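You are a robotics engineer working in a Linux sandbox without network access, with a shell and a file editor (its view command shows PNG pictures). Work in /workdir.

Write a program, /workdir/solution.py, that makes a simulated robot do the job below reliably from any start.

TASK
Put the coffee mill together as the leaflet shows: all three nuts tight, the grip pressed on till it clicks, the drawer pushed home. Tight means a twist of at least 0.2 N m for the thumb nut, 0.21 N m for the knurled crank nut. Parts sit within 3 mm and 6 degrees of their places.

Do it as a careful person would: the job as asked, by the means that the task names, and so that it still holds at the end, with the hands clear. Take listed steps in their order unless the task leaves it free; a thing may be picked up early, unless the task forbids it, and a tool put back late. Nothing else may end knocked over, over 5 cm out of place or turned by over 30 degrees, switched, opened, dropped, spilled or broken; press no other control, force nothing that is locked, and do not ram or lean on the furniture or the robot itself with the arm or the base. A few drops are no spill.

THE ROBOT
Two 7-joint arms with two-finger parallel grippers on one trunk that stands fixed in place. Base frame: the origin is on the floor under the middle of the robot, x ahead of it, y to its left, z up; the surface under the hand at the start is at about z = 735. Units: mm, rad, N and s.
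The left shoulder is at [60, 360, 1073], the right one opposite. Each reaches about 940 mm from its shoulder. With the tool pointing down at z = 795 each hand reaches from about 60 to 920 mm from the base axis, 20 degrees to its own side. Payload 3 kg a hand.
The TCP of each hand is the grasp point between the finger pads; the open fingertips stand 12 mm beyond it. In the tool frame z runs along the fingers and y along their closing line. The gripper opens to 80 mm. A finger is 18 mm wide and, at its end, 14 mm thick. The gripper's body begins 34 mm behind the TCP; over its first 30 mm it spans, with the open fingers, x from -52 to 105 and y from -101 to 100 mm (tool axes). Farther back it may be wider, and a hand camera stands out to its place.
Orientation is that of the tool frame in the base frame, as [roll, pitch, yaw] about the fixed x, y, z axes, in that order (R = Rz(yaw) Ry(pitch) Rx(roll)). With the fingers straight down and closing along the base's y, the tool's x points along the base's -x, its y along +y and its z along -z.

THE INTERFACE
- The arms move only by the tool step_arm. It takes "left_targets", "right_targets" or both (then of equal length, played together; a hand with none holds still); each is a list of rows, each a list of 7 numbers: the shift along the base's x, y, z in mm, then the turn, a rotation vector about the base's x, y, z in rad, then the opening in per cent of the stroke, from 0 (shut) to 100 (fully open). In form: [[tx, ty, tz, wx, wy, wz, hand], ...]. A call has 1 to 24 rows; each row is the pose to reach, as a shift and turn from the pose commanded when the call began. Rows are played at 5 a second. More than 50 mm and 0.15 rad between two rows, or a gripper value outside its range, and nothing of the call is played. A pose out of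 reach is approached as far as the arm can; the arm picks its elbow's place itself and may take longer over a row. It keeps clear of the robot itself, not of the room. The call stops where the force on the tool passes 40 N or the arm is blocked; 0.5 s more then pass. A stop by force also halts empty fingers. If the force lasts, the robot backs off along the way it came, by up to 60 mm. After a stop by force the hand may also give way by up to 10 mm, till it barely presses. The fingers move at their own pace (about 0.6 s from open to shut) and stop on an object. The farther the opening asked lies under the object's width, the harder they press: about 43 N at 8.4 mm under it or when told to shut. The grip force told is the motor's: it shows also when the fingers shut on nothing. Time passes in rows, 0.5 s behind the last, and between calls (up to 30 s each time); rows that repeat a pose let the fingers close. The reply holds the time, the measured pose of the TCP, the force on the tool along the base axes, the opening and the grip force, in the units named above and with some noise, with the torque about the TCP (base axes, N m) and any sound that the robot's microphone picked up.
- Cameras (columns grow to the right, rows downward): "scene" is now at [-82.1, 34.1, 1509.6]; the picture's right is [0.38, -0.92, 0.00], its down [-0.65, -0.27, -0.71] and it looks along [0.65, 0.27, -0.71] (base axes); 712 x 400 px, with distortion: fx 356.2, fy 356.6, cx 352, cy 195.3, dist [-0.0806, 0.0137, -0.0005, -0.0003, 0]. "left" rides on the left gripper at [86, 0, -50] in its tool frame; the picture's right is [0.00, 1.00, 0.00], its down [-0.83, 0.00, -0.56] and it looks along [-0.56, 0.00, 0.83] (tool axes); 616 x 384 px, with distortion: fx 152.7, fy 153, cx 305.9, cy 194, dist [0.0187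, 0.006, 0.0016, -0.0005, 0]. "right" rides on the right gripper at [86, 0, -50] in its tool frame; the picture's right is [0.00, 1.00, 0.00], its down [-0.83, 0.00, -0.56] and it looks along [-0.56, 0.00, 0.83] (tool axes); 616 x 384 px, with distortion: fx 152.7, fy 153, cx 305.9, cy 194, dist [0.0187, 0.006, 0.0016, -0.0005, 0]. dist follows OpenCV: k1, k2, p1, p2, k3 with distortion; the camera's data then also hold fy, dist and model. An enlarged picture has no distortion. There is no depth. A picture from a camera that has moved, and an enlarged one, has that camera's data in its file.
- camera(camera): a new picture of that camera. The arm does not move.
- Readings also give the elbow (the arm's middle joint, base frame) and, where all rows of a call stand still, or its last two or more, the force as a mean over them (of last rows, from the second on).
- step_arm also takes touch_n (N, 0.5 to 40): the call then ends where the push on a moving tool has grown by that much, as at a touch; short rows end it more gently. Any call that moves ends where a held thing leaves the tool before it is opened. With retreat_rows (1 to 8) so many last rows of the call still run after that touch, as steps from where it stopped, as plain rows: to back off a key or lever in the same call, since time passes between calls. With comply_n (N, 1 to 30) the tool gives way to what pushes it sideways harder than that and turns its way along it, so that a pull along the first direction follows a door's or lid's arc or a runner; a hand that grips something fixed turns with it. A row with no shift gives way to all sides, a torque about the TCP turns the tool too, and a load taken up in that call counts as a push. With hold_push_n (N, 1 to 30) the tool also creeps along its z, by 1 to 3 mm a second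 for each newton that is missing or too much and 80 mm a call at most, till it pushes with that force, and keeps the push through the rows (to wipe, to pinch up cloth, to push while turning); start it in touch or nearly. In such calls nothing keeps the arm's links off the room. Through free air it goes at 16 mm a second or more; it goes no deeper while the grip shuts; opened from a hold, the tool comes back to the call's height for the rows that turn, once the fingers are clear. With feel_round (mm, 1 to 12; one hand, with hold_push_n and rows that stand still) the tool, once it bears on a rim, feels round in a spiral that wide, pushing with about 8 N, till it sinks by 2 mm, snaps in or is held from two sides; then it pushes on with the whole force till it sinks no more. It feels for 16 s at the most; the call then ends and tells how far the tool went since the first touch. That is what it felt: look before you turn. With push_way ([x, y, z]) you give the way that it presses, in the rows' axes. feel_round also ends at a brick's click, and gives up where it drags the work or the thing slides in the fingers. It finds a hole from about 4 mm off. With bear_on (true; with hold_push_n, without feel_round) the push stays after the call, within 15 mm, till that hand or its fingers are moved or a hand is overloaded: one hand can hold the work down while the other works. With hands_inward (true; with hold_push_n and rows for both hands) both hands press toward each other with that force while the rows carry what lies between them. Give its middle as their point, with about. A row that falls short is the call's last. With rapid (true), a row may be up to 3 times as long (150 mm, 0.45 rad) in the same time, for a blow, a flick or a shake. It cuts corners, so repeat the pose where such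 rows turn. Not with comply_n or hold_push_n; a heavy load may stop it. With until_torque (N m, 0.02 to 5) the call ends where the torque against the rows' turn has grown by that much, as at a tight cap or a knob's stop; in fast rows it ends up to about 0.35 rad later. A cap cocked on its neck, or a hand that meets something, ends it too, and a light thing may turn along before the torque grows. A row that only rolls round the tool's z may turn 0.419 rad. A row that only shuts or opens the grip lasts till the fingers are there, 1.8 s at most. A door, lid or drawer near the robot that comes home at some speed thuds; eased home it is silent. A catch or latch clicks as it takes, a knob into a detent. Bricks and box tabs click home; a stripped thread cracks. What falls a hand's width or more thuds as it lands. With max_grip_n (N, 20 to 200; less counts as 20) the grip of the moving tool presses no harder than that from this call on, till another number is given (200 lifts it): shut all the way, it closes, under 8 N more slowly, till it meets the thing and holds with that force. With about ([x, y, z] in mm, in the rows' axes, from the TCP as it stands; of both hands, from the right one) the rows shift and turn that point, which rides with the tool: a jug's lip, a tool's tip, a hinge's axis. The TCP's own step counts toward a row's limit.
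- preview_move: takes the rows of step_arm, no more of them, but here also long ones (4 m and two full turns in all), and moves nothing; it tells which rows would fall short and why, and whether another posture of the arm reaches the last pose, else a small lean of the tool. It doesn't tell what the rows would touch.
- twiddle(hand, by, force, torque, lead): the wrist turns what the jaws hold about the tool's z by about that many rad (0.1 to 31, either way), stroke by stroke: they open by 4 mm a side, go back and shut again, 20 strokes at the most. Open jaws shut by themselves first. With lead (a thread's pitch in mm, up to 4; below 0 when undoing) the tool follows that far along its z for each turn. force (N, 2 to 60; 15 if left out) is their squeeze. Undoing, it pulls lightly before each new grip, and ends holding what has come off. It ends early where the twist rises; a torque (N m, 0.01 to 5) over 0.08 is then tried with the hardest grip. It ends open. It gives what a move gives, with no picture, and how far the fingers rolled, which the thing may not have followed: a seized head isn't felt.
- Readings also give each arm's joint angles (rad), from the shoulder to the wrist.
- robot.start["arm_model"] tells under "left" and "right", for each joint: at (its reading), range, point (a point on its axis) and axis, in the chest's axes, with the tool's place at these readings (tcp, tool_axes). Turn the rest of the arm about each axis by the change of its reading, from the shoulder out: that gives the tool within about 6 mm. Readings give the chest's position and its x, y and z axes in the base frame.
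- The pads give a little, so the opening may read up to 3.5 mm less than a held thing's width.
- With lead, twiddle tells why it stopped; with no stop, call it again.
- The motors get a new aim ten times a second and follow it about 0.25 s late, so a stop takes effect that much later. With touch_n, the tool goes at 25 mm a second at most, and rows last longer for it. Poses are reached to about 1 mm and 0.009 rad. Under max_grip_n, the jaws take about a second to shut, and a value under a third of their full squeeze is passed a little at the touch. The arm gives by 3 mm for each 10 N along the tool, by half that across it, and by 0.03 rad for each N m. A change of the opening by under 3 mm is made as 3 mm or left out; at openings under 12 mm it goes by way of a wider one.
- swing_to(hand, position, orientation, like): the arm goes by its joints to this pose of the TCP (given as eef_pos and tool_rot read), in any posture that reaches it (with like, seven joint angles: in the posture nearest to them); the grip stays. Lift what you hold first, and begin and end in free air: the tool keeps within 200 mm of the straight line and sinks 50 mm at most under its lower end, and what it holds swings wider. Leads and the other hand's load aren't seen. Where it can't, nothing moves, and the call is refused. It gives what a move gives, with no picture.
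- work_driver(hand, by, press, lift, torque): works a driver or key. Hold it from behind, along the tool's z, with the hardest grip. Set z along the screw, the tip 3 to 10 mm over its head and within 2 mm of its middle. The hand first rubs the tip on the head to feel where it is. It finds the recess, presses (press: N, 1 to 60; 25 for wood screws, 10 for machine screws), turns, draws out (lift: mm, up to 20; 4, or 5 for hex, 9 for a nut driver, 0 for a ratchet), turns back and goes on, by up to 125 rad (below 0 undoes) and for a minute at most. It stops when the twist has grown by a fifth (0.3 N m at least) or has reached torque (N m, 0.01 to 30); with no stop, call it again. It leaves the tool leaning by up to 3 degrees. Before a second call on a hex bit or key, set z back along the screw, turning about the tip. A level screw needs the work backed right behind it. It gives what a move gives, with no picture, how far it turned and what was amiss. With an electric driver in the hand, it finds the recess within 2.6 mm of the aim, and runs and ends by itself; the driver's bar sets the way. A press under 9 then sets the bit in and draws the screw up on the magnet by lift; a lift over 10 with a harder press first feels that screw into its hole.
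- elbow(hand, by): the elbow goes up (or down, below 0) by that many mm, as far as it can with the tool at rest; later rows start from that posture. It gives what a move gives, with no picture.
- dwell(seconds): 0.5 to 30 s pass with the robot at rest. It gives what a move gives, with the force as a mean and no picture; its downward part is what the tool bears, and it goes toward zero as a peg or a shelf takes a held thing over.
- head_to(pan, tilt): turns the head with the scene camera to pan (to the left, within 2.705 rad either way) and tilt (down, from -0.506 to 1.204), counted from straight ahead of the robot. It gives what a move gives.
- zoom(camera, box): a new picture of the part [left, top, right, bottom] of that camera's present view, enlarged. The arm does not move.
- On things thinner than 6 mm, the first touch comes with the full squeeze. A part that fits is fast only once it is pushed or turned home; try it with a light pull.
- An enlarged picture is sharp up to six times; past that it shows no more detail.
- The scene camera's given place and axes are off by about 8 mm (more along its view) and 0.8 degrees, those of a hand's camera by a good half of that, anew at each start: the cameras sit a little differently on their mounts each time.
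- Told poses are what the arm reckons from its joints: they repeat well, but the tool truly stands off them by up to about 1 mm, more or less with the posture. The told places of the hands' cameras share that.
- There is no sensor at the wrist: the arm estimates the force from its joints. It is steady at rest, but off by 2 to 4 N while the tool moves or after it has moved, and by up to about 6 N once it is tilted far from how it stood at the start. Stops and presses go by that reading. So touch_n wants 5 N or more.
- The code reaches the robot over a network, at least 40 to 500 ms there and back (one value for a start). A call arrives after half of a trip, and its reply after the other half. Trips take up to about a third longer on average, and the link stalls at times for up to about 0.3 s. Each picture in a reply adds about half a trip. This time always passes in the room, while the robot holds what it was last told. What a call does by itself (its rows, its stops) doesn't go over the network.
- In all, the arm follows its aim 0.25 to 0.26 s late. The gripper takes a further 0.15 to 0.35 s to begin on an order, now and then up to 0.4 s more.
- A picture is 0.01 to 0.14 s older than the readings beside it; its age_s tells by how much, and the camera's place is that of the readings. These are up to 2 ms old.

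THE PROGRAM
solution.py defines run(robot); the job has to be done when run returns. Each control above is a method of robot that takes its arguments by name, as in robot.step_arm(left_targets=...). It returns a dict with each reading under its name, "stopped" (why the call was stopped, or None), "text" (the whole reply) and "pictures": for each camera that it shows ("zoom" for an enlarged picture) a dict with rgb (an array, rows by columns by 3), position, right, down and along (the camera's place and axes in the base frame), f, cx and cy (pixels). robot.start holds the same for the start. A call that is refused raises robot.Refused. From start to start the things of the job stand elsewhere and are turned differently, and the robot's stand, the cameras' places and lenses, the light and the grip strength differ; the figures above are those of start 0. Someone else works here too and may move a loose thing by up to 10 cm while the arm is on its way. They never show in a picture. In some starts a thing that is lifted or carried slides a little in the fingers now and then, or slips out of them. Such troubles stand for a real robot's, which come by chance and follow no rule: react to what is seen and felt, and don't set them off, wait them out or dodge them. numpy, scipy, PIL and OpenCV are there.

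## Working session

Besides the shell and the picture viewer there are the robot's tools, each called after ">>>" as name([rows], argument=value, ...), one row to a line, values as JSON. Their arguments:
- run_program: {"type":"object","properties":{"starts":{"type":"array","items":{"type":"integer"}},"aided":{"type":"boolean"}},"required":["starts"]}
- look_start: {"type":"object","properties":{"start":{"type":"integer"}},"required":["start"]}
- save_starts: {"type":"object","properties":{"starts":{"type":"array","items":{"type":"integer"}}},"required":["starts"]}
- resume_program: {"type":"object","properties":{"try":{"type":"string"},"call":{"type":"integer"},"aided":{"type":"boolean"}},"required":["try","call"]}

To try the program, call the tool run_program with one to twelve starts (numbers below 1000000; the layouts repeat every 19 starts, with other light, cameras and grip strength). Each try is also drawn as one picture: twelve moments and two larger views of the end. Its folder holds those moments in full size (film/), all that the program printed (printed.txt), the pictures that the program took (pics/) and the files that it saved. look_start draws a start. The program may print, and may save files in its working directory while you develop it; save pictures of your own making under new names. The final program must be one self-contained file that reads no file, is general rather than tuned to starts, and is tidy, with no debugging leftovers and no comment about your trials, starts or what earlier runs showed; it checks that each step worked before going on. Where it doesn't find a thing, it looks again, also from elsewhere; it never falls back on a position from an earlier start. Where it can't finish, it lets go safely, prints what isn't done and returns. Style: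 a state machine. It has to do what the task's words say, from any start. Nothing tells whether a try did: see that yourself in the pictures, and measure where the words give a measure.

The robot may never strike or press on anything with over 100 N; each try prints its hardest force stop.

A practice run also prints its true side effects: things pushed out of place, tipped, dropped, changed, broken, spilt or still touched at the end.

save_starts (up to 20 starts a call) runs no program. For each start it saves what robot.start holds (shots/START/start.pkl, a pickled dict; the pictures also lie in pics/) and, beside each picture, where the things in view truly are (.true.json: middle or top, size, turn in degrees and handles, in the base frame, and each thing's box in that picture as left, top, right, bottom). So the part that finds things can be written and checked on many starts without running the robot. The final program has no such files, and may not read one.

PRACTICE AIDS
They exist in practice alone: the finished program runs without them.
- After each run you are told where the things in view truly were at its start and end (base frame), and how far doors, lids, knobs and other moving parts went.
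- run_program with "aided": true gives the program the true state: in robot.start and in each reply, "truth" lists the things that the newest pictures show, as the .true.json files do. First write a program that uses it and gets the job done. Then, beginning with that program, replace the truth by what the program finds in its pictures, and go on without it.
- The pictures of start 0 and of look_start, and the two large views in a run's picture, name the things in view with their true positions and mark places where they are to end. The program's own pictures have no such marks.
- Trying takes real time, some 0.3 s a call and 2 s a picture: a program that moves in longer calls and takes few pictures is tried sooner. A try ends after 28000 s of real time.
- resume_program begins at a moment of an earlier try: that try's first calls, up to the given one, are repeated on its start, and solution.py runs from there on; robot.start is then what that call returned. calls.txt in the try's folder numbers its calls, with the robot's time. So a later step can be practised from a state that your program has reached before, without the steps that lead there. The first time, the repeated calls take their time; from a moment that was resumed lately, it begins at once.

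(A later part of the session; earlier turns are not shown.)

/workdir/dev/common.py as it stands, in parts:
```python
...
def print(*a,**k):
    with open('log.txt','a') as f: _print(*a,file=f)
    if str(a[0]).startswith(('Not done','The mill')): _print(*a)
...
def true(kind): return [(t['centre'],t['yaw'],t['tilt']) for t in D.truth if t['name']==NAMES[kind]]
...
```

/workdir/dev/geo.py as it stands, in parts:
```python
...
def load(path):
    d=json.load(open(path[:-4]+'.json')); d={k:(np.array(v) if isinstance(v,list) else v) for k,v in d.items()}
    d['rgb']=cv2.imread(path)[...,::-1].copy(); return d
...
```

```bash
cd /workdir && sed -n 600,810p src/g_job.py
```

```text
            self.check_load(arm)
            self.sight_seat(arm, part)
            aim = spot = centre = base.T @ seat @ inv(part.held)
            arm.move(raised(aim, rise), pace=8)
            peck, caught = 0, np.inf
            while peck < pecks:
                arm.go(raised(aim, how.deep), pace=1.6, touch_n=9 if peck % 2 else 6)
                note(f"down {peck}", inv(base.T @ seat) @ arm.T @ part.held)
                if left() < how.drop:
                    break
                if left() < caught - 0.8:
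                    peck, caught, centre = 0, left(), spot
                peck += 1
                spot = flat(*0.32 * peck ** 0.5 * rot((0, 0, 2.4 * peck))[0, :2]) @ centre
                aim = about(base.T @ seat, (0, 0, SWAY.get(part.kind, 0) * peck ** 0.5 * (0, 1, -1)[peck % 3])) @ spot
                arm.go(raised(aim, left() + 2.5))
            self.check_load(arm)
            note("seen", inv(base.T @ seat) @ arm.T @ part.held)
            if left() < how.drop and tilt_of(part.T) < 0.08:
                return
            rise = min(how.rise, left() + 8)
            arm.move(raised(arm.T, rise - left()), pace=5)
        raise Trouble(f"the {part.kind} does not go onto its seat")

    def slide_in(self, arm, seat):
        """Sets the drawer's back end into the case's opening and slides it part of the way in."""
        part, case = arm.load, self.things["case"]

        def out(far, high=1.0):
            return case.T @ seat @ flat(0, -far, high) @ inv(part.held)

        self.travel(arm, out(DRAWER_CLEAR, 4))
        for _ in range(4):
            self.check_load(arm)
            self.sight_seat(arm, part)
            arm.move(out(97, 2.5), out(95), pace=8)
            arm.go(out(DRAWER_HELD), pace=3, touch_n=6)
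            note("slid", inv(case.T @ seat) @ arm.T @ part.held)
            self.check_load(arm)
            self.sight_seat(arm, part)
            note("seen", inv(case.T @ seat) @ arm.T @ part.held)
            if (inv(case.T @ seat) @ part.T)[1, 3] > -DRAWER_HELD - 10:
                return
            arm.move(out(100), pace=5)
        raise Trouble("the drawer does not go into the case")

    def tighten(self, arm, nut, seat, turn):
        """Runs a nut down its thread by calls of `turn`, till it sits and the twist has risen."""
        (grasp, width), tight = nut.handling.grasps[0], False
        for _ in range(7):
            self.travel(arm, raised(self.base(nut).T @ seat @ grasp, 32))
            left = self.inspect(arm, nut, seat)
            if tight and left < 2.5:
                return
            arm.opening, goal = width + 12, self.base(nut).T @ seat
            if arm.go(flat(*nut.T[:2, 3] - goal[:2, 3], max(left - 2, 0)) @ goal @ grasp, pace=5, touch_n=9):
                raise Trouble("the hand does not get round the nut")
            tight = turn(arm)
            arm.go(raised(arm.T, 25), pace=12)
        raise Trouble(f"the {nut.kind} nut does not come tight")

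    def twiddle(self, arm):
        """Turns a thumb nut by up to three turns; tells whether it came tight."""
        stop = self.call("twiddle", hand=arm.side, by=19.0, force=35, torque=THUMB_TWIST, lead=THREAD_PITCH)["stopped"]
        arm.opening = arm.width
        arm.unwind()
        return "twist" in (stop or "") or "too hard" in (stop or "")

    def ratchet(self, arm):
        """Turns the crank nut in strokes so short that the hand stays clear of the helping one."""
        middle, wide = arm.T, arm.opening

        def stroke(twist):
            arm.go(middle @ flat(yaw=-STROKE))
            arm.jaws(0)
            stop = arm.go(middle @ flat(z=0.4, yaw=STROKE), swing=0.12, until_torque=twist)
            note(f"stroke {twist} {stop and stop[:60]} {arm.read('wrist_torque')} {arm.force} {arm.width}", inv(middle) @ arm.T)
            arm.jaws(wide)
            return "torque" in (stop or "")

        strokes = stops = 0
        while stops < 3 and (stops or strokes < 16):
            if stops:
                stroke(CRANK_TWIST)
            stops = stops + 1 if stroke(SNUG_TWIST) else 0
            strokes += 1
        arm.go(middle)
        return stops == 3

    def crank_stop(self, arm, crank):
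        """Where a hand's shut fingertips best stand in the way of the crank's end."""
        yaw, plans = arm.bearing(crank), []
        for aside in (0, -0.35, 0.35):
            if abs(wrap(yaw + aside + PI - yaw_of(crank))) > 0.33:
                place = flat(*crank[:3, 3], yaw + aside) @ flat(-91, 0, 12)
                goal = hold(*place[:3, 3], arm.bearing(place), -0.9)
                plans.append(Plan(strain(arm, goal) + abs(aside), arm, goal=goal))
        return best_of(plans)

    def block_crank(self, arm):
        """Sets a hand as a stop for the crank, so that the spindle cannot turn along with its nut."""
        goal = self.crank_stop(arm, self.things["crank"].T).goal
        if goal is None:
            raise Trouble("the free hand does not reach the crank")
        self.park(self.other(arm))
        arm.stretch_to(arm.over(goal @ flat(z=-80), TABLE + 340))
        arm.opening = 0
        self.travel(arm, goal @ flat(z=-80))
        self.things["helper"] = Thing("helper", goal)
        arm.move(goal @ flat(z=-25), pace=12)
        arm.move(goal, pace=5, touch_n=12)

    def free_crank(self, arm):
        if "helper" in self.things:
            self.park(self.other(arm))
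            arm.move(arm.T @ flat(z=-100), pace=12)
            del self.things["helper"]

    def sight_crank(self, arm):
        """Measures which way the crank points, from over its nut; returns the hand's pose round that nut."""
        crank, nut = self.things["crank"], self.things["knurled"]
        grasp = flat(yaw=arm.bearing(nut.T) + arm.sign * TWIST_MIDDLE) @ nut.handling.grasps[0].T
        self.travel(arm, raised(pose(nut.T[:3, 3]) @ grasp, 70))
        self.sight_mill(arm, nut.T[:3, 3])
        hub = flat(*(self.base(crank).T @ STEPS["crank"][1])[:3, 3])
        view = self.view(arm, hub[:3, 3], 95, crank)
        droops, spread = ((0,), (1, 1, 0.3, 0.004, 0.004, 0.03)) if nut.done else ((0, 0.1), (1, 1, 0.5, 0.01, 0.05, 0.03))
        turns = [about(hub, (0, 0, yaw)) @ about(hub, (0, droop, 0)) for yaw in np.arange(0, 2 * PI, 0.03) for droop in droops]
        T, share = best_fit(crank.shape, search(crank.shape, hub, [view], XY, 1, 1, turns)[:3], [view], spread)
        if share < 0.45:
            raise Trouble("the crank is not to be seen")
        crank.T = T
        return pose(nut.T[:3, 3]) @ grasp

    def align_crank(self, arm):
        """Turns the crank by its tight nut till it lies along the bridge."""
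        case, crank, wide = self.things["case"], self.things["crank"], HANDLING["knurled"].grasps[0].width + 12
        for _ in range(5):
            arm.opening = wide
            middle = self.sight_crank(arm)
            turn = wrap(yaw_of(case.T) - yaw_of(crank.T))
            note(f"crank off {np.degrees(turn):.1f}", crank.T)
            if abs(turn) < 0.04:
                crank.T = flat(*crank.T[:3, 3], yaw_of(crank.T))
                return
            arm.move(raised(middle, 30) @ flat(yaw=turn / 2), pace=12)
            if arm.go(middle @ flat(yaw=turn / 2), pace=5, touch_n=9):
                raise Trouble("the hand does not get round the nut")
            arm.jaws(0)
            arm.go(middle @ flat(yaw=-turn / 2), swing=0.08, until_torque=SNUG_TWIST)
            arm.jaws(wide)
            arm.go(raised(arm.T, 30), pace=12)
        raise Trouble("the crank does not come to lie along the bridge")

    def drag_mill(self, arm, shift):
        """Slides the mill over the table by its bridge."""
        case = self.things["case"]
        grasp = min((hold(side * 31, 0, SHOULDER + 14.5, (side < 0) * PI) for side in (-1, 1)), key=lambda T: strain(arm, case.T @ T))
        arm.opening = 34
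        self.travel(arm, raised(case.T @ grasp, 45))
        self.sight_mill(arm, (case.T @ grasp)[:3, 3])
        if arm.go(case.T @ grasp, pace=5, touch_n=9):
            raise Trouble("the hand does not get round the bridge")
        arm.jaws(0)
        start = arm.T
        arm.go(raised(start, 3), flat(*shift, 3) @ start, flat(*shift) @ start, pace=4)
        note(f"dragged {arm.force}", inv(start) @ arm.T)
        arm.jaws(34)
        self.shift_mill(flat(*(arm.T - start)[:2, 3]) @ case.T)
        arm.move(raised(arm.T, 45), pace=12)
        self.sight_mill(arm, (case.T @ grasp)[:3, 3])

    def press_on(self, arm, grip, seat, grasp):
        """Takes hold of the grip on its pin and presses it down, harder each time, till it clicks."""
        arm.opening = grasp.width + 12
        self.travel(arm, raised(self.base(grip).T @ seat @ grasp.T, 40))
        left = self.inspect(arm, grip, seat)
        goal = self.base(grip).T @ seat @ grasp.T
        if arm.go(raised(goal, max(left, 0)), pace=5, touch_n=9):
            raise Trouble("the hand does not get round the grip")
        arm.jaws(0)
        for push in (13, 20, 27, 33):
            arm.go(raised(goal, -16), pace=1.2, touch_n=push)
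            note(f"pressed {push} {arm.force} {self.snapped}", inv(goal) @ arm.T)
            if self.snapped:
                break
        arm.jaws(grasp.width + 12)
        arm.move(raised(arm.T, 40), pace=12)
        if not self.snapped:
            raise Trouble("the grip does not click")

    def push_home(self, arm, drawer, seat):
        """Pushes on the drawer's knob with the shut fingers till the drawer is in."""
        case = self.things["case"]
        for force in (7, 14, 25):
            home = case.T @ seat
            push = self.pushing_pose(arm, home)
            start = home @ flat(y=-np.linalg.norm((drawer.T - home)[:2, 3]) - 14) @ push
            arm.opening = 0
            self.travel(arm, start)
            arm.go(home @ flat(y=0.3 * force) @ push, pace=4, touch_n=force)
            note(f"pushed {force}", inv(home) @ arm.T @ inv(push))
            arm.move(start, raised(start, 45), pace=12)
            self.vantage([arm], apply(home, KNOB), 150, side=-home[:3, 1])
            if self.inspect(arm, drawer, seat) < 1.5:
                return
        raise Trouble("the drawer does not go home")
```

```bash
cd /workdir && cat src/h_states.py; sed -n 1,194p src/d_arm.py
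```

```text
# ---------------------------------------------------------------- the state machine

class State(Enum):
    SURVEY = auto()     # look over the table and find every thing
    CHOOSE = auto()     # take the leaflet's next step and plan it
    FETCH = auto()      # look at the part closely and pick it up
    RELAY = auto()      # set it down so that it can be taken up better
    SHOVE = auto()      # tip it back onto its foot, or push it to where a hand can get at it
    FIT = auto()        # bring it onto its seat
    FASTEN = auto()     # tighten it, press it on or push it home
    CHECK = auto()      # see that it sits
    SLIDE = auto()      # slide the mill to where both hands reach it
    ALIGN = auto()      # turn the crank to where the leaflet shows it
    RECOVER = auto()    # get clear after something went wrong
    SEARCH = auto()     # look for a thing that is missing
    FINISH = auto()     # let go and park the arms


class Job(Skills):
    MOST_SETBACKS, MOST_STATES = 24, 300

    def __init__(self, robot):
        super().__init__(robot)
        self.part, self.plan, self.setbacks = None, Plan(np.inf), 0
        self.unfinished = State.SURVEY      # the state to take up again after a setback

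    def run(self):
        state = State.SURVEY
        for _ in range(self.MOST_STATES):
            try:
                state = getattr(self, "on_" + state.name.lower())()
            except (Trouble, ValueError) as trouble:
                print(f"{state.name.lower()}: {trouble}")
                if isinstance(trouble, Lost):
                    self.miss(trouble.thing)
                self.setbacks += 1
                state = State.RECOVER if self.setbacks < self.MOST_SETBACKS else State.FINISH
            if state is State.FINISH:
                break
        self.on_finish()

    def miss(self, thing):
        if thing not in self.missing:
            self.missing.append(thing)

    def on_survey(self):
        self.survey(*((480, 0), (540, 60), (430, -60))[self.setbacks % 3])
        self.unfinished = None
        return State.CHOOSE

    def on_choose(self):
        if self.missing:
            return State.SEARCH
        if self.unfinished:
            return self.unfinished
        self.part = next((self.things[name] for name in STEPS if not self.things[name].done), None)
        if self.part is None:
            return State.FINISH
        self.plan = self.make_plan(self.part)
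        return State.FETCH if self.plan.arm else State.SHOVE

    def on_shove(self):
        tree = cKDTree(self.part.cloud)
        loose = [thing for thing in self.standing() if thing.handling and not thing.on_mill and (thing.kind != "spindle" or tipped(thing.T))]
        near = sorted((thing for thing in loose if tree.query(thing.cloud)[0].min() < 45), key=lambda thing: thing is not self.part)
        means = [(self.part, self.topple_plan)] * bool(tipped(self.part.T) and self.part.kind != "spindle")
        means += [(thing, self.shove_plan) for thing in near] + [(self.things["case"], self.give_way_plan)]
        for thing, planner in means:
            self.plan = planner(thing)
            if self.plan.arm:
                self.shove(self.plan.arm, thing, self.plan.goal)
                self.miss(thing)
                self.miss(self.part)
                return State.CHOOSE
        raise Lost(self.part, "is out of reach")

    def on_fetch(self):
        _, arm, grasp, _, direct = self.plan
        view, off = self.approach(arm, self.part, grasp)
        if off > 4:
            return State.CHOOSE
        self.pick(arm, self.part, grasp, view)
        return State.FIT if direct else State.RELAY

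    def on_relay(self):
        self.unfinished = None
        self.set_down(self.plan.arm, self.plan.goal)
        if tilt_of(self.part.T) > 0.01:
            self.miss(self.part)
        return State.CHOOSE

    def on_fit(self):
        arm, kind, self.snapped = self.plan.arm, self.part.kind, False
        (self.slide_in if kind == "drawer" else self.lower)(arm, self.plan.goal)
        self.release(arm, 20 if kind == "drawer" else 9)
        self.unfinished = State.FASTEN if kind in ("thumb", "knurled", "grip", "drawer") else State.CHECK
        over_posts = TABLE + 185 - arm.T[2, 3] if kind in ("ring", "spindle") else 0
        arm.move(raised(arm.T, max(45 if kind == "drawer" else 30, over_posts)), pace=12)
        return State.CHOOSE

    def on_fasten(self):
        (_, arm, grasp, seat, _), part = self.plan, self.part
        if part.kind == "drawer":
            self.push_home(arm, part, seat)
        elif part.kind == "grip":
            self.press_on(arm, part, seat, grasp)
        elif part.kind == "thumb":
            self.tighten(arm, part, seat @ flat(yaw=yaw_of(grasp.T @ DOWN)), self.twiddle)
        else:
            helper, spindle = self.other(arm), self.base(part)
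            self.sight_crank(arm)
            self.block_crank(helper)
            seat = STEPS[part.name][1] @ flat(yaw=helper.bearing(spindle.T) + PI - yaw_of(spindle.T))
            self.tighten(arm, part, seat, self.ratchet)
        return State.CHECK

    def on_check(self):
        part, base = self.part, self.base(self.part)
        out, lean = (4, 0.2) if part.kind == "crank" else (2.6, 0.09)
        if self.inspect(self.plan.arm, part, self.plan.goal) > out or tilt_of(part.T) > lean:
            self.unfinished = State.FASTEN if self.unfinished is State.FASTEN else None
            raise Trouble(f"the {part.kind} does not sit")
        turn = wrap(yaw_of(inv(base.T) @ part.T), PI / 2 if part.kind == "spindle" else 2 * PI)
        part.T = base.T @ STEPS[part.name][1] @ flat(yaw=turn)
        part.on_mill = part.done = True
        self.unfinished = dict(thumb2=State.SLIDE, knurled=State.ALIGN, drawer=State.ALIGN).get(part.name)
        return State.CHOOSE

    def on_slide(self):
        shift = self.mill_shift(self.other(self.plan.arm))
        if shift.any():
            self.drag_mill(self.plan.arm, shift)
        else:
            self.unfinished = None
        return State.CHOOSE

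    def on_align(self):
        self.free_crank(self.other(self.plan.arm))
        self.plan = Plan(0, min(self.arms, key=lambda arm: np.linalg.norm(arm.shoulder - self.things["case"].middle)))
        self.align_crank(self.plan.arm)
        self.unfinished = None
        return State.CHOOSE

    def on_recover(self):
        for arm in self.arms:
            if arm.load and not arm.holds():
                arm.load.T = arm.T @ arm.load.held
                self.miss(arm.load)
                arm.load.held = arm.load = self.unfinished = None
        arm = self.plan.arm
        if arm:
            self.get_clear(arm)
        if arm and arm.load:
            self.unfinished = State.FIT if self.plan.direct else State.RELAY
            plan = self.way_down(arm)
            if plan.arm and arm.load.kind != "spindle":
                self.plan, self.unfinished = plan, State.RELAY
                return State.RELAY
        return State.CHOOSE

    def on_search(self):
        thing = self.missing[0]
        seated = thing is self.part and self.unfinished in (State.FASTEN, State.CHECK)
        if not (seated and self.look_again(self.plan.arm, thing, self.plan.goal)):
            if seated:
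                self.unfinished = None
            if not self.seek(thing):
                print(f"search: the {thing.kind} is not to be found")
                return State.FINISH
        self.missing.remove(thing)
        return State.CHOOSE

    def on_finish(self):
        for arm in sorted(self.arms, key=lambda arm: arm is not self.plan.arm) if self.things else ():
            with suppress(Trouble):
                self.get_clear(arm)
                if arm.load and arm.holds() and self.way_down(arm).arm:
                    self.set_down(arm, self.way_down(arm).goal)
            with suppress(Trouble):
                self.park(arm)
        undone = [name for name in STEPS if name not in self.things or not self.things[name].done]
        undone += ["laying the crank along the bridge"] * (self.unfinished is State.ALIGN)
        print("Not done: " + ", ".join(undone) if undone else "The mill is put together.")


def run(robot):
    Job(robot).run()


# ---------------------------------------------------------------- the arms

UPPER_ARM, FOREARM, WRIST_BACK, WRIST_ASIDE = 326.6, 392.8, 207.0, 88.0
TWIST_MIDDLE, TWIST_RANGE = -0.785, 2.86
REST_JOINTS = [-0.9, -0.6, 0.0, 2.5, 0.0, 1.3, -0.9]


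def square_to(v, axis):
    return v - (v @ axis) * axis


class Arm:
    def __init__(self, job, side):
        self.job, self.side = job, side
        self.sign = 1 if side == "left" else -1
        start = job.robot.start
        self.lens = View(start["pictures"][side])
        self.shoulder = start["chest position"] + np.array(start["arm_model"][side]["point"][0]) @ start["chest axes"]
        self.mount = inv(self.T) @ self.lens.T
        self.rest = flat(270, self.sign * 650, 1150) @ DOWN
        self.opening = self.width
        self.load, self.calibrated = None, False
        self.missed = []        # poses that it set out for and did not reach
        self.cramped = False    # whether a move has fallen short since it was last parked

    def read(self, name):
        return self.job.reading[f"{self.side}_{name}"]

    @property
    def T(self):
        return pose(self.read("eef_pos"), Rotation.from_euler("xyz", self.read("tool_rot")).as_matrix())

    @property
    def width(self):
        return self.read("grip_width")

    @property
    def force(self):
        return np.array(self.read("wrist_force"))

    def holds(self):
        return abs(self.width - self.load.width) < 2.5

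    def posture(self, T):
        """Elbow, wrist, spare reach, forearm roll and wrist twist (from mid-range) with the elbow up."""
        z, knuckle = T[:3, 2], apply(T, (0, 0, -WRIST_BACK))
        level = unit((knuckle - self.shoulder) * (1, 1, 0))
        hinge = np.cross((0, 0, 1), level)
        out = ahead = unit(np.cross(z, hinge))
        for _ in range(5):
            wrist = knuckle - WRIST_ASIDE * out
            far = np.linalg.norm(wrist - self.shoulder)
            hinge = unit(np.cross((0, 0, 1), wrist - self.shoulder))
            rise = np.arccos(np.clip((UPPER_ARM ** 2 + far ** 2 - FOREARM ** 2) / (2 * UPPER_ARM * far), -1, 1))
            elbow = self.shoulder + rot(-rise * hinge) @ (wrist - self.shoulder) * UPPER_ARM / far
            found = unit(square_to(rot(0.212 * hinge) @ (wrist - elbow), z))
            out = unit(out + found * np.sign(found @ ahead))
        roll = np.arccos(np.clip(np.cross(out, z) @ hinge, -1, 1))
        twist = wrap(self.sign * np.arctan2(-out @ T[:3, 1], -out @ T[:3, 0]) - TWIST_MIDDLE)
        return elbow, wrist, UPPER_ARM + FOREARM - far, roll, twist

    def bearing(self, T):
        return np.arctan2(T[1, 3] - self.shoulder[1], T[0, 3] - self.shoulder[0])

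    def over(self, T, height):
        """A pose lifted to at least that height, and drawn in on the way if the arm would be too stretched."""
        rise = max(0, height - T[2, 3])
        inward = np.clip(18 - self.posture(raised(T, rise))[2], 0, rise / 3)
        return flat(*-inward * rot((0, 0, self.bearing(T)))[:2, 0], rise) @ T

    def between(self, A, B, pace=45.0, swing=0.14):
        """Poses from A to B that turn the way the wrist can go."""
        yaws = [yaw_of(T @ DOWN) for T in (A, B)]
        leans = [rotvec((flat(yaw=-yaw) @ T @ DOWN)[:3, :3]) for yaw, T in zip(yaws, (A, B))]
        turn = wrap(yaws[1] - yaws[0])
        if abs(turn) > 0.2:
            wanted = self.sign * (self.posture(B)[4] - self.posture(A)[4]) + wrap(self.bearing(B) - self.bearing(A))
            turn += 2 * PI * round((wanted - turn) / (2 * PI))
        angle = abs(turn) + np.linalg.norm(leans[1] - leans[0])
        n = max(1, int(np.ceil(max(np.linalg.norm(B[:3, 3] - A[:3, 3]) / pace, angle / swing))))
        return [flat(*(A[:3, 3] + s * (B[:3, 3] - A[:3, 3])), yaws[0] + s * turn)
                @ pose(turn=rot(leans[0] + s * (leans[1] - leans[0]))) @ DOWN for s in np.arange(1, n + 1) / n]

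    def rows(self, poses, origin):
        return [[float(v) for v in (*(T[:3, 3] - origin[:3, 3]), *rotvec(T[:3, :3] @ origin[:3, :3].T),
                                    np.clip(self.opening / 0.8, 0, 100))] for T in poses]

    def play(self, poses, **options):
        """Runs through the poses; returns why it stopped early, or None."""
        origin = self.T
        for k in range(0, len(poses), 20):
            part = poses[k:k + 20]
            stop = self.job.call("step_arm", **{f"{self.side}_targets": self.rows(part, origin)}, **options)["stopped"]
            if stop:
                return stop
            origin = part[-1]
        return None

    def go(self, *goals, pace=45.0, swing=0.14, rest=0, **options):
        poses = [self.T]
        for goal in goals:
            poses += self.between(poses[-1], goal, pace, swing)
        return self.play(poses[1:] + poses[-1:] * rest, **options)

    def off(self, goal):
        """How far the tool is from a pose, with a degree counted as two mm."""
        error = inv(goal) @ self.T
        return max(np.linalg.norm(error[:3, 3]), 115 * np.linalg.norm(rotvec(error[:3, :3])))

    def move(self, *goals, within=3.0, **options):
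        """A move through free air that has to arrive."""
        stop = self.go(*goals, **options)
        for _ in range(3):
            if stop or not within < self.off(goals[-1]) < 25:
                break
            stop = self.go(goals[-1], **options)
        if stop or self.off(goals[-1]) > within:
            if not self.load or self.holds():
                self.missed.append(goals[-1])
                self.cramped = not stop
            raise Trouble(f"the {self.side} arm did not arrive ({stop or 'it fell short'})")

    def jaws(self, opening, **options):
        self.opening = opening
        self.play([self.T], **options)

    def unwind(self):
        """Rolls the open hand about its own axis to the middle part of the wrist's range."""
        twist = self.read("joint angles")[6] - TWIST_MIDDLE
        excess = twist - np.clip(twist, -1.5, 1.5)
        self.play([flat(*self.T[:3, 3], -self.sign * excess * s) @ pose(turn=self.T[:3, :3]) for s in np.linspace(0.1, 1, 10)])

    def raise_elbow(self):
        """Brings an elbow that has sunk sideways back to the top."""
        for _ in range(2):
            if 0.3 < abs(self.read("joint angles")[2]) < 1.2:
                self.job.call("elbow", hand=self.side, by=300)

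    def swing(self, goal, like):
        """Takes the arm by its joints through free air to a pose, in the posture nearest to these joint angles."""
        stop = self.job.call("swing_to", hand=self.side, position=goal[:3, 3].tolist(), like=like,
                             orientation=Rotation.from_matrix(goal[:3, :3]).as_euler("xyz").tolist())["stopped"]
        note(f"swung {self.read('joint angles')}", self.T)
        if stop:
            raise Trouble(f"the {self.side} arm did not arrive ({stop})")

    def stretch_to(self, goal):
        """Swings to a pose with elbow and wrist in one upright plane, in which the wrist can pass through straight."""
        like = [float(-self.sign * self.bearing(goal)), 0.6, 0.0, 1.5, 0.0, 0.2, 0.0]
        try:
            self.swing(goal, like)
        except Trouble:
            self.swing(self.rest, REST_JOINTS)
            self.swing(goal, like)

    def zoom(self, middle, size):
        """An enlarged picture round a pixel; `size` is its share of the whole view."""
        half = self.lens.size / 2 * np.clip(size, 1 / 6, 0.99)
        middle = np.clip(middle, half + 0.01, self.lens.size - half - 0.01)
        shot = self.job.call("zoom", camera=self.side, box=[float(v) for v in (*(middle - half), *(middle + half))])
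        return View(shot["pictures"]["zoom"], self.T @ self.mount, [(Solid(*hand_shape(self.width).pieces[:9]), self.T)])

    def picture(self, point, radius):
        """An enlarged picture of what lies within a radius of a point."""
        q = apply(inv(self.T @ self.mount), point)
        ray = q[:2] / q[2]
        k1, k2 = self.lens.dist[:2]
        middle = ray * (1 + k1 * (ray @ ray) + k2 * (ray @ ray) ** 2) * self.lens.f + self.lens.centre
        return self.zoom(middle, self.lens.f[1] * radius * np.hypot(1, ray[1]) / q[2] / (self.lens.size[1] / 2))

    def overlook(self):
        """Four enlarged pictures that together cover the table under the hand."""
        return [self.zoom(self.lens.centre + (right, down), 0.29) for down in (-87, 0) for right in (-82, 82)]

    def calibrate(self):
        """Finds where the camera truly sits, from the look of the open finger pads."""
        pads = pad_edges(self.width - 0.15)

        def outline(view, T):
            return pads[view.inside(view.project(apply(T, pads[:, :3])))]

        for radius, span in ((30, 18), (19, 6)):
            views = [self.picture(apply(self.T, (0, side * (self.width / 2 + 5), 0)), radius) for side in (-1, 1)]
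            for view in views:
                view.T = self.mount
            steps = np.linspace(-span, span, 25)
            shifts = np.stack(np.meshgrid(steps, steps, steps), -1).reshape(-1, 3)
            scores = sum(agreement(view, outline(view, np.eye(4))[::3], shifts, 6) for view in views)
            T, share = snap(outline, pose(shifts[scores.argmax()]), views, [3] * 3 + [0.008] * 3, (10, 7, 5, 3, 2.5, 2.5))
            if share > 0.6:
                self.mount = inv(T) @ self.mount
        return share > 0.6
```

```bash
cd /workdir && ls runs | tail -20; ls -la runs/048_start57 runs/050*/ | head -60; grep -n twiddle runs/048_start57/calls.txt | cut -c1-400; grep -v "fit \|TOUCH" runs/050*/log.txt | cut -c1-220 | tail -90
```

```text
044_start44
044_start46
044_start47
045_start1
045_start12
045_start17
047_start30
048_start48
048_start49
048_start50
048_start51
048_start52
048_start53
048_start54
048_start55
048_start56
048_start57
048_start58
048_start59
050_start57
runs/048_start57:
total 1560
drwxr-xr-x   2 agent agent    4096 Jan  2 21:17 .
drwxr-xr-x 162 agent agent    4096 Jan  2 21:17 ..
-rw-r--r--   1 agent agent   11919 Jan  1  1970 calls.txt
-rw-r--r--   1 agent agent 1465729 Jan  1  1970 film.png
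-rw-r--r--   1 agent agent      26 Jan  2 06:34 printed.txt
-rw-r--r--   1 agent agent  103822 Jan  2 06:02 solution.py

runs/050_start57/:
total 8312
drwxr-xr-x   2 agent agent    4096 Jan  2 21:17 .
drwxr-xr-x 162 agent agent    4096 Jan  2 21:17 ..
-rw-r--r--   1 agent agent   17007 Jan  1  1970 calls.txt
-rw-r--r--   1 agent agent  715886 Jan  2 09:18 f016_x.pkl
-rw-r--r--   1 agent agent  715890 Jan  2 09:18 f017_crank.pkl
-rw-r--r--   1 agent agent  716059 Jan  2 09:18 f024_x.pkl
-rw-r--r--   1 agent agent  715878 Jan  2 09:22 f162_x.pkl
-rw-r--r--   1 agent agent  715882 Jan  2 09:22 f163_crank.pkl
-rw-r--r--   1 agent agent  715875 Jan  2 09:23 f171_x.pkl
-rw-r--r--   1 agent agent  715879 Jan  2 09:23 f172_crank.pkl
-rw-r--r--   1 agent agent  715881 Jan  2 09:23 f174_x.pkl
-rw-r--r--   1 agent agent  715867 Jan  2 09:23 f196_x.pkl
-rw-r--r--   1 agent agent 1464322 Jan  1  1970 film.png
-rw-r--r--   1 agent agent    9706 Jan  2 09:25 log.txt
-rw-r--r--   1 agent agent   48410 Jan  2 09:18 o016_x.jpg
-rw-r--r--   1 agent agent   43199 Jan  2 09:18 o017_crank.jpg
-rw-r--r--   1 agent agent   48912 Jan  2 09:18 o024_x.jpg
-rw-r--r--   1 agent agent   48895 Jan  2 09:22 o162_x.jpg
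-rw-r--r--   1 agent agent   46232 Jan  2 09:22 o163_crank.jpg
-rw-r--r--   1 agent agent   48723 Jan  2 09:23 o171_x.jpg
-rw-r--r--   1 agent agent   45220 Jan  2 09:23 o172_crank.jpg
-rw-r--r--   1 agent agent   42819 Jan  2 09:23 o174_x.jpg
-rw-r--r--   1 agent agent   49974 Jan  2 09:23 o196_x.jpg
-rw-r--r--   1 agent agent       0 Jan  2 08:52 printed.txt
-rw-r--r--   1 agent agent  112693 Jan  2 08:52 solution.py
192:192 361.4 s twiddle
199:199 435.6 s twiddle
207:207 460.9 s twiddle
238:238 565.6 s twiddle
245:245 639.2 s twiddle
252:252 664.3 s twiddle
cal True
cal True
   [19] swung [1.059, 0.538, -0.019, 1.686, 0.012, 0.023, -0.007] [ 465.   335.2 1074.2] yaw 59.12 tilt [ -0.68 128.66]
   ! 29 step_arm ['stopped in row 4 (left hand): the torque grew by the amount asked; the commanded pose is now the measured one']
to stop stopped in row 4 (left hand): the torque grew by t {'case': [179.0], 'crank': [143.0], 'knurled': [105.0], 'thumb': [-5.0, -43.0]}
knurled gripped 29.2 zero -0.02 {'case': [179.0], 'crank': [143.0], 'knurled': [105.0], 'thumb': [-5.0, -43.0]}
   knurled hand 1.2 twist 0.000 {'case': [179.0], 'crank': [142.0], 'knurled': [104.0], 'thumb': [-5.0, -43.0]}
   knurled hand 3.0 twist -0.140 {'case': [179.0], 'crank': [140.0], 'knurled': [102.0], 'thumb': [-5.0, -43.0]}
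   knurled hand 4.4 twist -0.050 {'case': [179.0], 'crank': [139.0], 'knurled': [100.0], 'thumb': [-5.0, -43.0]}
   knurled hand 5.4 twist -0.050 {'case': [179.0], 'crank': [138.0], 'knurled': [99.0], 'thumb': [-5.0, -43.0]}
   knurled hand 7.1 twist -0.010 {'case': [179.0], 'crank': [136.0], 'knurled': [98.0], 'thumb': [-5.0, -43.0]}
   knurled hand 8.6 twist 0.040 {'case': [179.0], 'crank': [134.0], 'knurled': [96.0], 'thumb': [-5.0, -42.0]}
   knurled hand 10.4 twist 0.030 {'case': [179.0], 'crank': [133.0], 'knurled': [94.0], 'thumb': [-5.0, -42.0]}
   knurled hand 11.4 twist 0.020 {'case': [179.0], 'crank': [132.0], 'knurled': [93.0], 'thumb': [-5.0, -42.0]}
   knurled hand 12.9 twist -0.030 {'case': [179.0], 'crank': [130.0], 'knurled': [92.0], 'thumb': [-5.0, -42.0]}
   knurled hand 14.2 twist 0.040 {'case': [179.0], 'crank': [129.0], 'knurled': [91.0], 'thumb': [-5.0, -42.0]}
   knurled hand 15.7 twist -0.040 {'case': [179.0], 'crank': [127.0], 'knurled': [89.0], 'thumb': [-5.0, -42.0]}
   knurled hand 17.2 twist -0.040 {'case': [179.0], 'crank': [126.0], 'knurled': [88.0], 'thumb': [-5.0, -42.0]}
   knurled hand 18.7 twist 0.030 {'case': [179.0], 'crank': [124.0], 'knurled': [86.0], 'thumb': [-5.0, -42.0]}
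   knurled hand 20.1 twist -0.060 {'case': [179.0], 'crank': [123.0], 'knurled': [85.0], 'thumb': [-5.0, -42.0]}
   knurled hand 21.3 twist 0.050 {'case': [179.0], 'crank': [122.0], 'knurled': [83.0], 'thumb': [-5.0, -42.0]}
   knurled hand 22.8 twist 0.030 {'case': [179.0], 'crank': [120.0], 'knurled': [82.0], 'thumb': [-5.0, -42.0]}
   knurled hand 24.3 twist 0.040 {'case': [179.0], 'crank': [119.0], 'knurled': [80.0], 'thumb': [-5.0, -42.0]}
   knurled hand 26.1 twist 0.010 {'case': [179.0], 'crank': [117.0], 'knurled': [79.0], 'thumb': [-5.0, -42.0]}
   knurled hand 27.1 twist 0.030 {'case': [179.0], 'crank': [116.0], 'knurled': [78.0], 'thumb': [-5.0, -42.0]}
   knurled hand 28.4 twist 0.000 {'case': [179.0], 'crank': [114.0], 'knurled': [76.0], 'thumb': [-5.0, -42.0]}
   knurled hand 30.3 twist -0.030 {'case': [179.0], 'crank': [113.0], 'knurled': [74.0], 'thumb': [-5.0, -42.0]}
   knurled hand 31.3 twist 0.000 {'case': [179.0], 'crank': [112.0], 'knurled': [73.0], 'thumb': [-5.0, -42.0]}
   knurled hand 33.1 twist -0.010 {'case': [179.0], 'crank': [110.0], 'knurled': [72.0], 'thumb': [-5.0, -42.0]}
   knurled hand 34.5 twist -0.040 {'case': [179.0], 'crank': [108.0], 'knurled': [70.0], 'thumb': [-5.0, -42.0]}
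   knurled hand 35.6 twist 0.130 {'case': [179.0], 'crank': [107.0], 'knurled': [69.0], 'thumb': [-5.0, -42.0]}
   knurled hand 37.2 twist 0.090 {'case': [179.0], 'crank': [106.0], 'knurled': [68.0], 'thumb': [-5.0, -42.0]}
   knurled hand 38.6 twist 0.110 {'case': [179.0], 'crank': [104.0], 'knurled': [66.0], 'thumb': [-5.0, -42.0]}
   knurled hand 40.1 twist -0.070 {'case': [179.0], 'crank': [103.0], 'knurled': [65.0], 'thumb': [-5.0, -42.0]}
   knurled hand 41.7 twist 0.090 {'case': [179.0], 'crank': [101.0], 'knurled': [63.0], 'thumb': [-5.0, -42.0]}
   knurled hand 42.9 twist 0.060 {'case': [179.0], 'crank': [100.0], 'knurled': [62.0], 'thumb': [-5.0, -42.0]}
   knurled hand 44.4 twist -0.040 {'case': [179.0], 'crank': [98.0], 'knurled': [60.0], 'thumb': [-5.0, -42.0]}
   knurled hand 46.0 twist -0.050 {'case': [179.0], 'crank': [97.0], 'knurled': [59.0], 'thumb': [-5.0, -42.0]}
   knurled hand 47.3 twist 0.030 {'case': [179.0], 'crank': [95.0], 'knurled': [57.0], 'thumb': [-5.0, -42.0]}
   knurled hand 48.7 twist 0.090 {'case': [179.0], 'crank': [94.0], 'knurled': [56.0], 'thumb': [-5.0, -42.0]}
   knurled hand 49.9 twist -0.040 {'case': [179.0], 'crank': [93.0], 'knurled': [55.0], 'thumb': [-5.0, -42.0]}
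   knurled hand 51.5 twist 0.010 {'case': [179.0], 'crank': [91.0], 'knurled': [53.0], 'thumb': [-5.0, -42.0]}
   knurled hand 53.0 twist 0.040 {'case': [179.0], 'crank': [90.0], 'knurled': [52.0], 'thumb': [-5.0, -42.0]}
   knurled hand 54.7 twist 0.040 {'case': [179.0], 'crank': [88.0], 'knurled': [50.0], 'thumb': [-5.0, -42.0]}
   knurled hand 55.6 twist -0.020 {'case': [179.0], 'crank': [87.0], 'knurled': [49.0], 'thumb': [-5.0, -42.0]}
knurled let go {'case': [179.0], 'crank': [87.0], 'knurled': [49.0], 'thumb': [-5.0, -42.0]}
thumb1 room [  8.  21.  28.  29.   8.  21.  28.  29.  22.  16.  42.   2.  26.  50. 141.  84. 110. 112.]
down None
thumb1 gripped 25.4 zero -0.03 {'case': [179.0], 'crank': [87.0], 'knurled': [49.0], 'thumb': [-5.0, -42.0]}
   thumb1 hand 0.9 twist -0.170 {'case': [179.0], 'crank': [87.0], 'knurled': [49.0], 'thumb': [-5.0, -42.0]}
   thumb1 hand 2.9 twist 0.150 {'case': [179.0], 'crank': [87.0], 'knurled': [49.0], 'thumb': [-5.0, -42.0]}
   thumb1 hand 4.1 twist 0.170 {'case': [179.0], 'crank': [87.0], 'knurled': [49.0], 'thumb': [-5.0, -42.0]}
   thumb1 hand 5.6 twist 0.400 {'case': [179.0], 'crank': [87.0], 'knurled': [49.0], 'thumb': [-5.0, -42.0]}
thumb1 let go {'case': [179.0], 'crank': [87.0], 'knurled': [49.0], 'thumb': [-5.0, -42.0]}
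thumb2 room [  8.  21.  28.  29.   8.  21.  28.  29.  24.  19.   2.  50.  50.  50. 141.  83. 118. 138.]
down None
thumb2 gripped 25.4 zero 0.06 {'case': [179.0], 'crank': [87.0], 'knurled': [49.0], 'thumb': [-5.0, -42.0]}
   thumb2 hand 1.2 twist 0.070 {'case': [179.0], 'crank': [87.0], 'knurled': [49.0], 'thumb': [-5.0, -42.0]}
   thumb2 hand 2.9 twist -0.060 {'case': [179.0], 'crank': [87.0], 'knurled': [49.0], 'thumb': [-5.0, -42.0]}
   thumb2 hand 4.3 twist 0.090 {'case': [179.0], 'crank': [87.0], 'knurled': [49.0], 'thumb': [-5.0, -42.0]}
   thumb2 hand 5.6 twist 0.190 {'case': [179.0], 'crank': [87.0], 'knurled': [49.0], 'thumb': [-5.0, -42.0]}
   thumb2 hand 6.8 twist 0.150 {'case': [179.0], 'crank': [87.0], 'knurled': [49.0], 'thumb': [-5.0, -42.0]}
   thumb2 hand 8.8 twist 0.060 {'case': [179.0], 'crank': [87.0], 'knurled': [49.0], 'thumb': [-5.0, -43.0]}
   thumb2 hand 9.9 twist 0.180 {'case': [179.0], 'crank': [87.0], 'knurled': [49.0], 'thumb': [-5.0, -43.0]}
   thumb2 hand 11.6 twist 0.270 {'case': [179.0], 'crank': [87.0], 'knurled': [49.0], 'thumb': [-5.0, -44.0]}
   thumb2 hand 12.7 twist 0.210 {'case': [179.0], 'crank': [87.0], 'knurled': [49.0], 'thumb': [-5.0, -44.0]}
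   thumb2 hand 14.4 twist 0.120 {'case': [179.0], 'crank': [87.0], 'knurled': [49.0], 'thumb': [-5.0, -44.0]}
   thumb2 hand 15.5 twist 0.120 {'case': [179.0], 'crank': [87.0], 'knurled': [49.0], 'thumb': [-5.0, -44.0]}
   thumb2 hand 17.5 twist 0.120 {'case': [179.0], 'crank': [87.0], 'knurled': [49.0], 'thumb': [-5.0, -45.0]}
   thumb2 hand 18.5 twist 0.130 {'case': [179.0], 'crank': [87.0], 'knurled': [49.0], 'thumb': [-5.0, -45.0]}
   thumb2 hand 20.1 twist 0.070 {'case': [179.0], 'crank': [86.0], 'knurled': [48.0], 'thumb': [-5.0, -45.0]}
   thumb2 hand 21.4 twist 0.120 {'case': [179.0], 'crank': [84.0], 'knurled': [47.0], 'thumb': [-5.0, -45.0]}
thumb2 let go {'case': [179.0], 'crank': [84.0], 'knurled': [46.0], 'thumb': [-5.0, -45.0]}
```

```bash
cd /workdir && sed -n 186,275p runs/048_start57/calls.txt | paste - - - - | column -t | cut -c1-200; grep -n swing runs/048_start57/calls.txt; sed -n 340,600p runs/048_start57/calls.txt | grep -v step_arm | paste - - - - - -; cat src/f_parts.py; ls shots | tr '\n' ' '
```

```text
309:309 761.5 s swing_to
384 907.2 s zoom	385 907.9 s zoom	454 1047.1 s zoom	455 1047.8 s zoom	496 1121.5 s zoom	497 1122.2 s zoom
498 1122.5 s zoom	499 1123.3 s zoom	507 1144.2 s zoom	508 1144.9 s zoom	516 1161.8 s zoom	517 1165.6 s zoom
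520 1176.6 s zoom	522 1180.0 s zoom	525 1183.9 s zoom	527 1185.5 s zoom	529 1189.0 s zoom	530 1189.3 s zoom
531 1190.0 s zoom	534 1194.2 s zoom	538 1198.5 s zoom	539 1199.1 s zoom	540 1200.3 s zoom	547 1211.8 s zoom
548 1212.5 s zoom	549 1213.7 s zoom	552 1225.9 s zoom	554 1229.4 s zoom	557 1233.8 s zoom	559 1235.4 s zoom
562 1244.3 s zoom	568 1252.1 s zoom	570 1255.5 s zoom	573 1259.6 s zoom	575 1261.1 s zoom	578 1275.1 s zoom
579 1275.6 s zoom	582 1280.8 s zoom	583 1281.2 s zoom	591 1300.6 s zoom	592 1301.3 s zoom	593 1301.8 s zoom
594 1302.6 s zoom	596 1304.8 s zoom	597 1305.8 s zoom			


# ---------------------------------------------------------------- how each part is handled

def hold(x=0.0, y=0.0, z=0.0, yaw=0.0, pitch=0.0, roll=0.0):
    """A pose of the hand in a part's frame; the camera looks along `yaw`, and `pitch` lifts it."""
    return flat(x, y, z, yaw) @ pose(turn=rot((roll, 0, 0)) @ rot((0, pitch, 0))) @ DOWN


class Grasp(NamedTuple):
    T: np.ndarray
    width: float


class Handling(NamedTuple):
    grasps: list    # those with which the part can be fitted
    carries: list   # further ones, only to move it on the table
    turns: tuple    # the yaws at which it fits its seat
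    rise: float     # this far over its seat it is clear of the mill
    drop: float     # this far over its seat it is guided, and may be let go
    deep: float     # the hand takes it down to this far over its seat


ROUND = np.arange(24) * PI / 12
ALONG, ACROSS = (0, PI), (-PI / 2, PI / 2)
PITCHES = (0, -0.45, 0.45, 0.8)


def grasps(width, places, yaws, pitches=(0,)):
    return [Grasp(hold(*place, yaw, pitch), width) for place, yaw, pitch in product(places, yaws, pitches)]


HANDLING = dict(
    ring=Handling(grasps(42, [(0, 0, 21)], ROUND[abs(np.cos(ROUND)) > 0.7]),
                  grasps(42, [(0, 0, 27)], ROUND, PITCHES), ALONG, 19, 9, 6.5),
    spindle=Handling(grasps(11.5, [(0, 0, 90)], ROUND), [], ROUND[::6], 44, 3.5, -1),
    hopper=Handling([Grasp(flat(yaw=yaw) @ hold(0, side * 42.6, 44.5, 0, 0.5, -side * 0.35), 4.5)
                     for yaw in ROUND for side in (-1, 1)], [], ROUND, 105, 4, 1),
    bridge=Handling(grasps(21.4, [(0, 0, 15)], ALONG),
                    grasps(21.4, [(x, 0, 15) for x in (-37, 0, 37)], ALONG, PITCHES), ALONG, 60, 14, 7.5),
    thumb=Handling(grasps(26.3, [(0, 0, 16)], ROUND), grasps(26.3, [(0, 0, 16)], ROUND, PITCHES[1:]), ROUND, 15, 7.5, 4.5),
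    crank=Handling(grasps(22, [(0, 0, 14.5)], [0]),
                   grasps(22, [(0, 0, 15)], ALONG, PITCHES) + grasps(13, [(x, 0, 15) for x in (30, 60)], ALONG, PITCHES)
                   + grasps(7, [(CRANK_ARM, 0, 26)], ROUND[::2], PITCHES), (0,), 29, 4.5, 0.5),
    knurled=Handling(grasps(29.2, [(0, 0, 16)], ROUND), grasps(29.2, [(0, 0, 16)], ROUND, PITCHES[1:]), ROUND, 18, 10.5, 7),
    grip=Handling(grasps(31.4, [(0, 0, 26)], ROUND, PITCHES[:3]), grasps(31.4, [(0, 0, 24)], ROUND, PITCHES[3:]), ROUND, 23, 14, 10),
    drawer=Handling(grasps(56.6, [(0, 12, 30)], [PI / 2], (-0.2, -0.35)) + grasps(56.6, [(0, 12, 30)], [-PI / 2], (0.55, 0.65, 0.8)),
                    grasps(56.6, [(0, 12, 30), (0, 35, 30)], ACROSS, PITCHES)
                    + grasps(3, [(-26.8, 30, 33), (26.8, 30, 33)], ACROSS, PITCHES[:3])
                    + grasps(3.4, [(0, 89.7, 33)], ALONG, PITCHES[:3]), (0,), 0, 0, 0))

# Where along its axis a round part that has tipped over is gripped, and its width there.
WAISTS = dict(ring=((29,), 42), spindle=((38, 62, 84), 11.5), hopper=((4,), 58), thumb=((16,), 26.3),
              knurled=((16,), 29.2), grip=((24,), 31))

# The leaflet's steps in their order: each part's name, what it sits on, and where.
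STEPS = dict(ring=("case", flat(z=66.5)),
             spindle=("case", flat(z=62)),
             hopper=("case", flat(z=DECK)),
             bridge=("case", flat(z=SHOULDER)),
             thumb1=("case", flat(-POST_X, 0, SHOULDER + 10)),
             thumb2=("case", flat(POST_X, 0, SHOULDER + 10)),
             crank=("spindle", flat(z=94.5)),
             knurled=("spindle", flat(z=106.4)),
             grip=("crank", flat(CRANK_ARM, 0, 9)),
             drawer=("case", flat(0, -WALL, FLOOR)))
# How far the heading of a part is varied where it catches on its way down.
SWAY = dict(ring=0.006, bridge=0.008, crank=0.04)
DRAWER_CLEAR, DRAWER_HELD = 108.0, 58.0
KNOB = (0, -28.6, 20.6)
PLINTH = Box(*SHAPES["case"].ends.T)


class Thing:
    def __init__(self, name, T):
        self.name, self.kind, self.T = name, kind_of(name), T
        self.shape, self.handling = SHAPES[self.kind], HANDLING.get(self.kind)
        self.held = self.width = self.share = None
        self.on_mill = self.done = name == "case"
        self.sighted = False

    @property
    def middle(self):
        return middle_of(self.shape, self.T)

    @property
    def cloud(self):
        return apply(self.T, self.shape.skin)

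    def set_on_table(self, tilted):
        """The thing's pose with its middle over the origin, at the table's height."""
        turn = pose(turn=self.T[:3, :3] if tilted else None)
        return grounded(self.shape, turn @ pose(-self.shape.ends.mean(0)), TABLE)

    def turning_grasps(self):
        """Grasps of a tipped part about whose level closing line the hand can turn it up."""
        (heights, width), axis = WAISTS.get(self.kind, ((), 0)), self.T[:3, 2]
        yaws = ROUND[::2] if axis[2] < -0.7 else np.arctan2(axis[1], axis[0]) + np.array(ALONG)
        if self.kind == "hopper" and axis[2] > -0.7:
            return []
        if self.kind == "crank" and abs(axis[2]) < 0.3:
            pin = apply(self.T, (CRANK_ARM, 0, 20))
            return [Grasp(inv(self.T) @ hold(*pin[:2], TABLE + 14, yaw), 8) for yaw in yaws]
        points = np.maximum(self.T[:3, 3] + np.outer(heights, axis), (-np.inf, -np.inf, TABLE + 17))
        return [Grasp(inv(self.T) @ hold(*point, yaw, pitch), width) for point, yaw, pitch in product(points, yaws, PITCHES)]
0 1 10 11 12 13 14 15 16 17 18 2 3 30 4 5 57 6 7 8 9 bash: column: command not found
```

```bash
cd /workdir && ls runs/028_start12 | head; grep -n -i "twiddle\|twist" runs/028_start12/log.txt | cut -c1-330 | head -40; python3 - <<'E'
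import json
d=json.load(open('/workdir/shots/57/pics/000_scene.true.json'))
print(d.keys())
for t in d['things']:
    if 'nut' in t['name'] or 'case' in t['name']: print(t)
E
```

```text
calls.txt
f012_ring.pkl
f021_ring.pkl
f023_ring.pkl
f026_ring.pkl
f028_ring.pkl
f031_ring.pkl
f032_x.pkl
f035_ring.pkl
f038_x.pkl
140:   ! 147 twiddle ['fingers rolled: 18.85', 'strokes: 7']
144:   ! 154 twiddle ['fingers rolled: 18.535', 'strokes: 8', 'stopped: the twist at the wrist rose to the torque asked for']
174:   ! 187 twiddle ['fingers rolled: 15.184', 'strokes: 6']
178:   ! 194 twiddle ['fingers rolled: 15.202', 'strokes: 8']
182:   ! 201 twiddle ['fingers rolled: 7.435', 'strokes: 5', 'stopped: the twist at the wrist rose to the torque asked for']
184:   ! 207 twiddle ['fingers rolled: 0.035', 'strokes: 2', 'stopped: the twist at the wrist rose to the torque asked for']
186:   ! 213 twiddle ['fingers rolled: 0.035', 'strokes: 2', 'stopped: the twist at the wrist rose to the torque asked for']
188:   ! 219 twiddle ['fingers rolled: 0.017', 'strokes: 2', 'stopped: the twist at the wrist rose to the torque asked for']
190:   ! 225 twiddle ['fingers rolled: 0.14', 'strokes: 2', 'stopped: the twist at the wrist rose to the torque asked for']
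192:   ! 231 twiddle ['fingers rolled: 0.192', 'strokes: 2', 'stopped: the twist at the wrist rose to the torque asked for']
194:   ! 237 twiddle ['fingers rolled: 0.017', 'strokes: 2', 'stopped: the twist at the wrist rose to the torque asked for']
196:   ! 243 twiddle ['fingers rolled: 0.017', 'strokes: 2', 'stopped: the twist at the wrist rose to the torque asked for']
198:   ! 249 twiddle ['fingers rolled: 0.297', 'strokes: 2', 'stopped: the twist at the wrist rose to the torque asked for']
200:   ! 255 twiddle ['fingers rolled: 0.838', 'strokes: 2', 'stopped: it turns too hard, or the strokes slip, at about 0.44 N m']
250:   ! 304 twiddle ['fingers rolled: 15.533', 'strokes: 6']
dict_keys(['time_s', 'things'])
{'name': 'coffee mill case', 'centre': [547.0, 468.0, 808.0], 'size': [160.0, 132.0, 147.0], 'yaw': 179.0, 'tilt': 0, 'foot_top_z': [735.0, 882.0], 'box': [271, 148, 339, 225]}
{'name': 'thumb nut', 'centre': [536.0, 314.0, 742.0], 'size': [27.0, 26.0, 15.0], 'yaw': 99.0, 'tilt': 0, 'foot_top_z': [735.0, 750.0], 'box': [347, 213, 357, 222]}
{'name': 'thumb nut', 'centre': [506.0, 114.0, 742.0], 'size': [27.0, 26.0, 15.0], 'yaw': -45.0, 'tilt': 0, 'foot_top_z': [735.0, 750.0], 'box': [414, 246, 425, 256]}
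{'name': 'knurled crank nut', 'centre': [610.0, 280.0, 745.0], 'size': [30.0, 29.0, 20.0], 'yaw': -130.0, 'tilt': 0, 'foot_top_z': [735.0, 755.0], 'box': [369, 198, 380, 208]}
```

```bash
cd /workdir && sed -n 186,275p runs/048_start57/calls.txt | paste - - - - - - | cut -c1-200; sed -n 300,500p runs/048_start57/calls.txt | grep -v step_arm | paste - - - - - -
```

```text
186 292.4 s step_arm	187 293.7 s step_arm	188 294.7 s step_arm	189 294.9 s zoom	190 295.6 s zoom	191 297.6 s step_arm
192 361.4 s twiddle	193 364.1 s step_arm	194 365.3 s step_arm	195 368.9 s step_arm	196 369.0 s zoom	197 369.7 s zoom
198 371.9 s step_arm	199 435.6 s twiddle	200 438.3 s step_arm	201 439.6 s step_arm	202 443.3 s step_arm	203 445.6 s step_arm
204 445.8 s zoom	205 446.4 s zoom	206 448.7 s step_arm	207 460.9 s twiddle	208 463.5 s step_arm	209 464.8 s step_arm
210 466.1 s step_arm	211 466.2 s zoom	212 466.8 s zoom	213 467.2 s zoom	214 467.8 s zoom	215 472.1 s step_arm
216 476.8 s step_arm	217 477.0 s zoom	218 481.0 s step_arm	219 481.1 s zoom	220 482.8 s step_arm	221 484.6 s step_arm
222 484.7 s zoom	223 486.1 s step_arm	224 486.3 s zoom	225 489.4 s step_arm	226 490.3 s step_arm	227 490.5 s zoom
228 490.8 s zoom	229 492.2 s step_arm	230 494.2 s step_arm	231 494.4 s zoom	232 495.9 s step_arm	233 497.1 s step_arm
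234 498.2 s step_arm	235 498.3 s zoom	236 499.0 s zoom	237 501.0 s step_arm	238 565.6 s twiddle	239 568.3 s step_arm
240 569.6 s step_arm	241 572.7 s step_arm	242 572.8 s zoom	243 573.5 s zoom	244 575.7 s step_arm	245 639.2 s twiddle
246 642.0 s step_arm	247 643.3 s step_arm	248 646.4 s step_arm	249 646.6 s zoom	250 647.2 s zoom	251 649.5 s step_arm
252 664.3 s twiddle	253 667.0 s step_arm	254 668.2 s step_arm	255 671.3 s step_arm	256 671.5 s zoom	257 672.1 s zoom
258 672.5 s zoom	259 673.1 s zoom	260 676.4 s step_arm	261 681.6 s step_arm	262 681.8 s zoom	263 685.0 s step_arm
264 685.1 s zoom	265 687.4 s step_arm	266 688.7 s step_arm	267 688.9 s zoom	268 690.2 s step_arm	269 690.4 s zoom
270 695.0 s step_arm	271 695.1 s zoom	272 695.5 s zoom	273 696.1 s zoom	274 697.8 s step_arm	275 699.6 s step_arm
302 740.0 s zoom	306 744.4 s zoom	307 745.1 s zoom	309 761.5 s swing_to	314 771.6 s zoom	315 772.3 s zoom
384 907.2 s zoom	385 907.9 s zoom	454 1047.1 s zoom	455 1047.8 s zoom	496 1121.5 s zoom	497 1122.2 s zoom
498 1122.5 s zoom	499 1123.3 s zoom				
```

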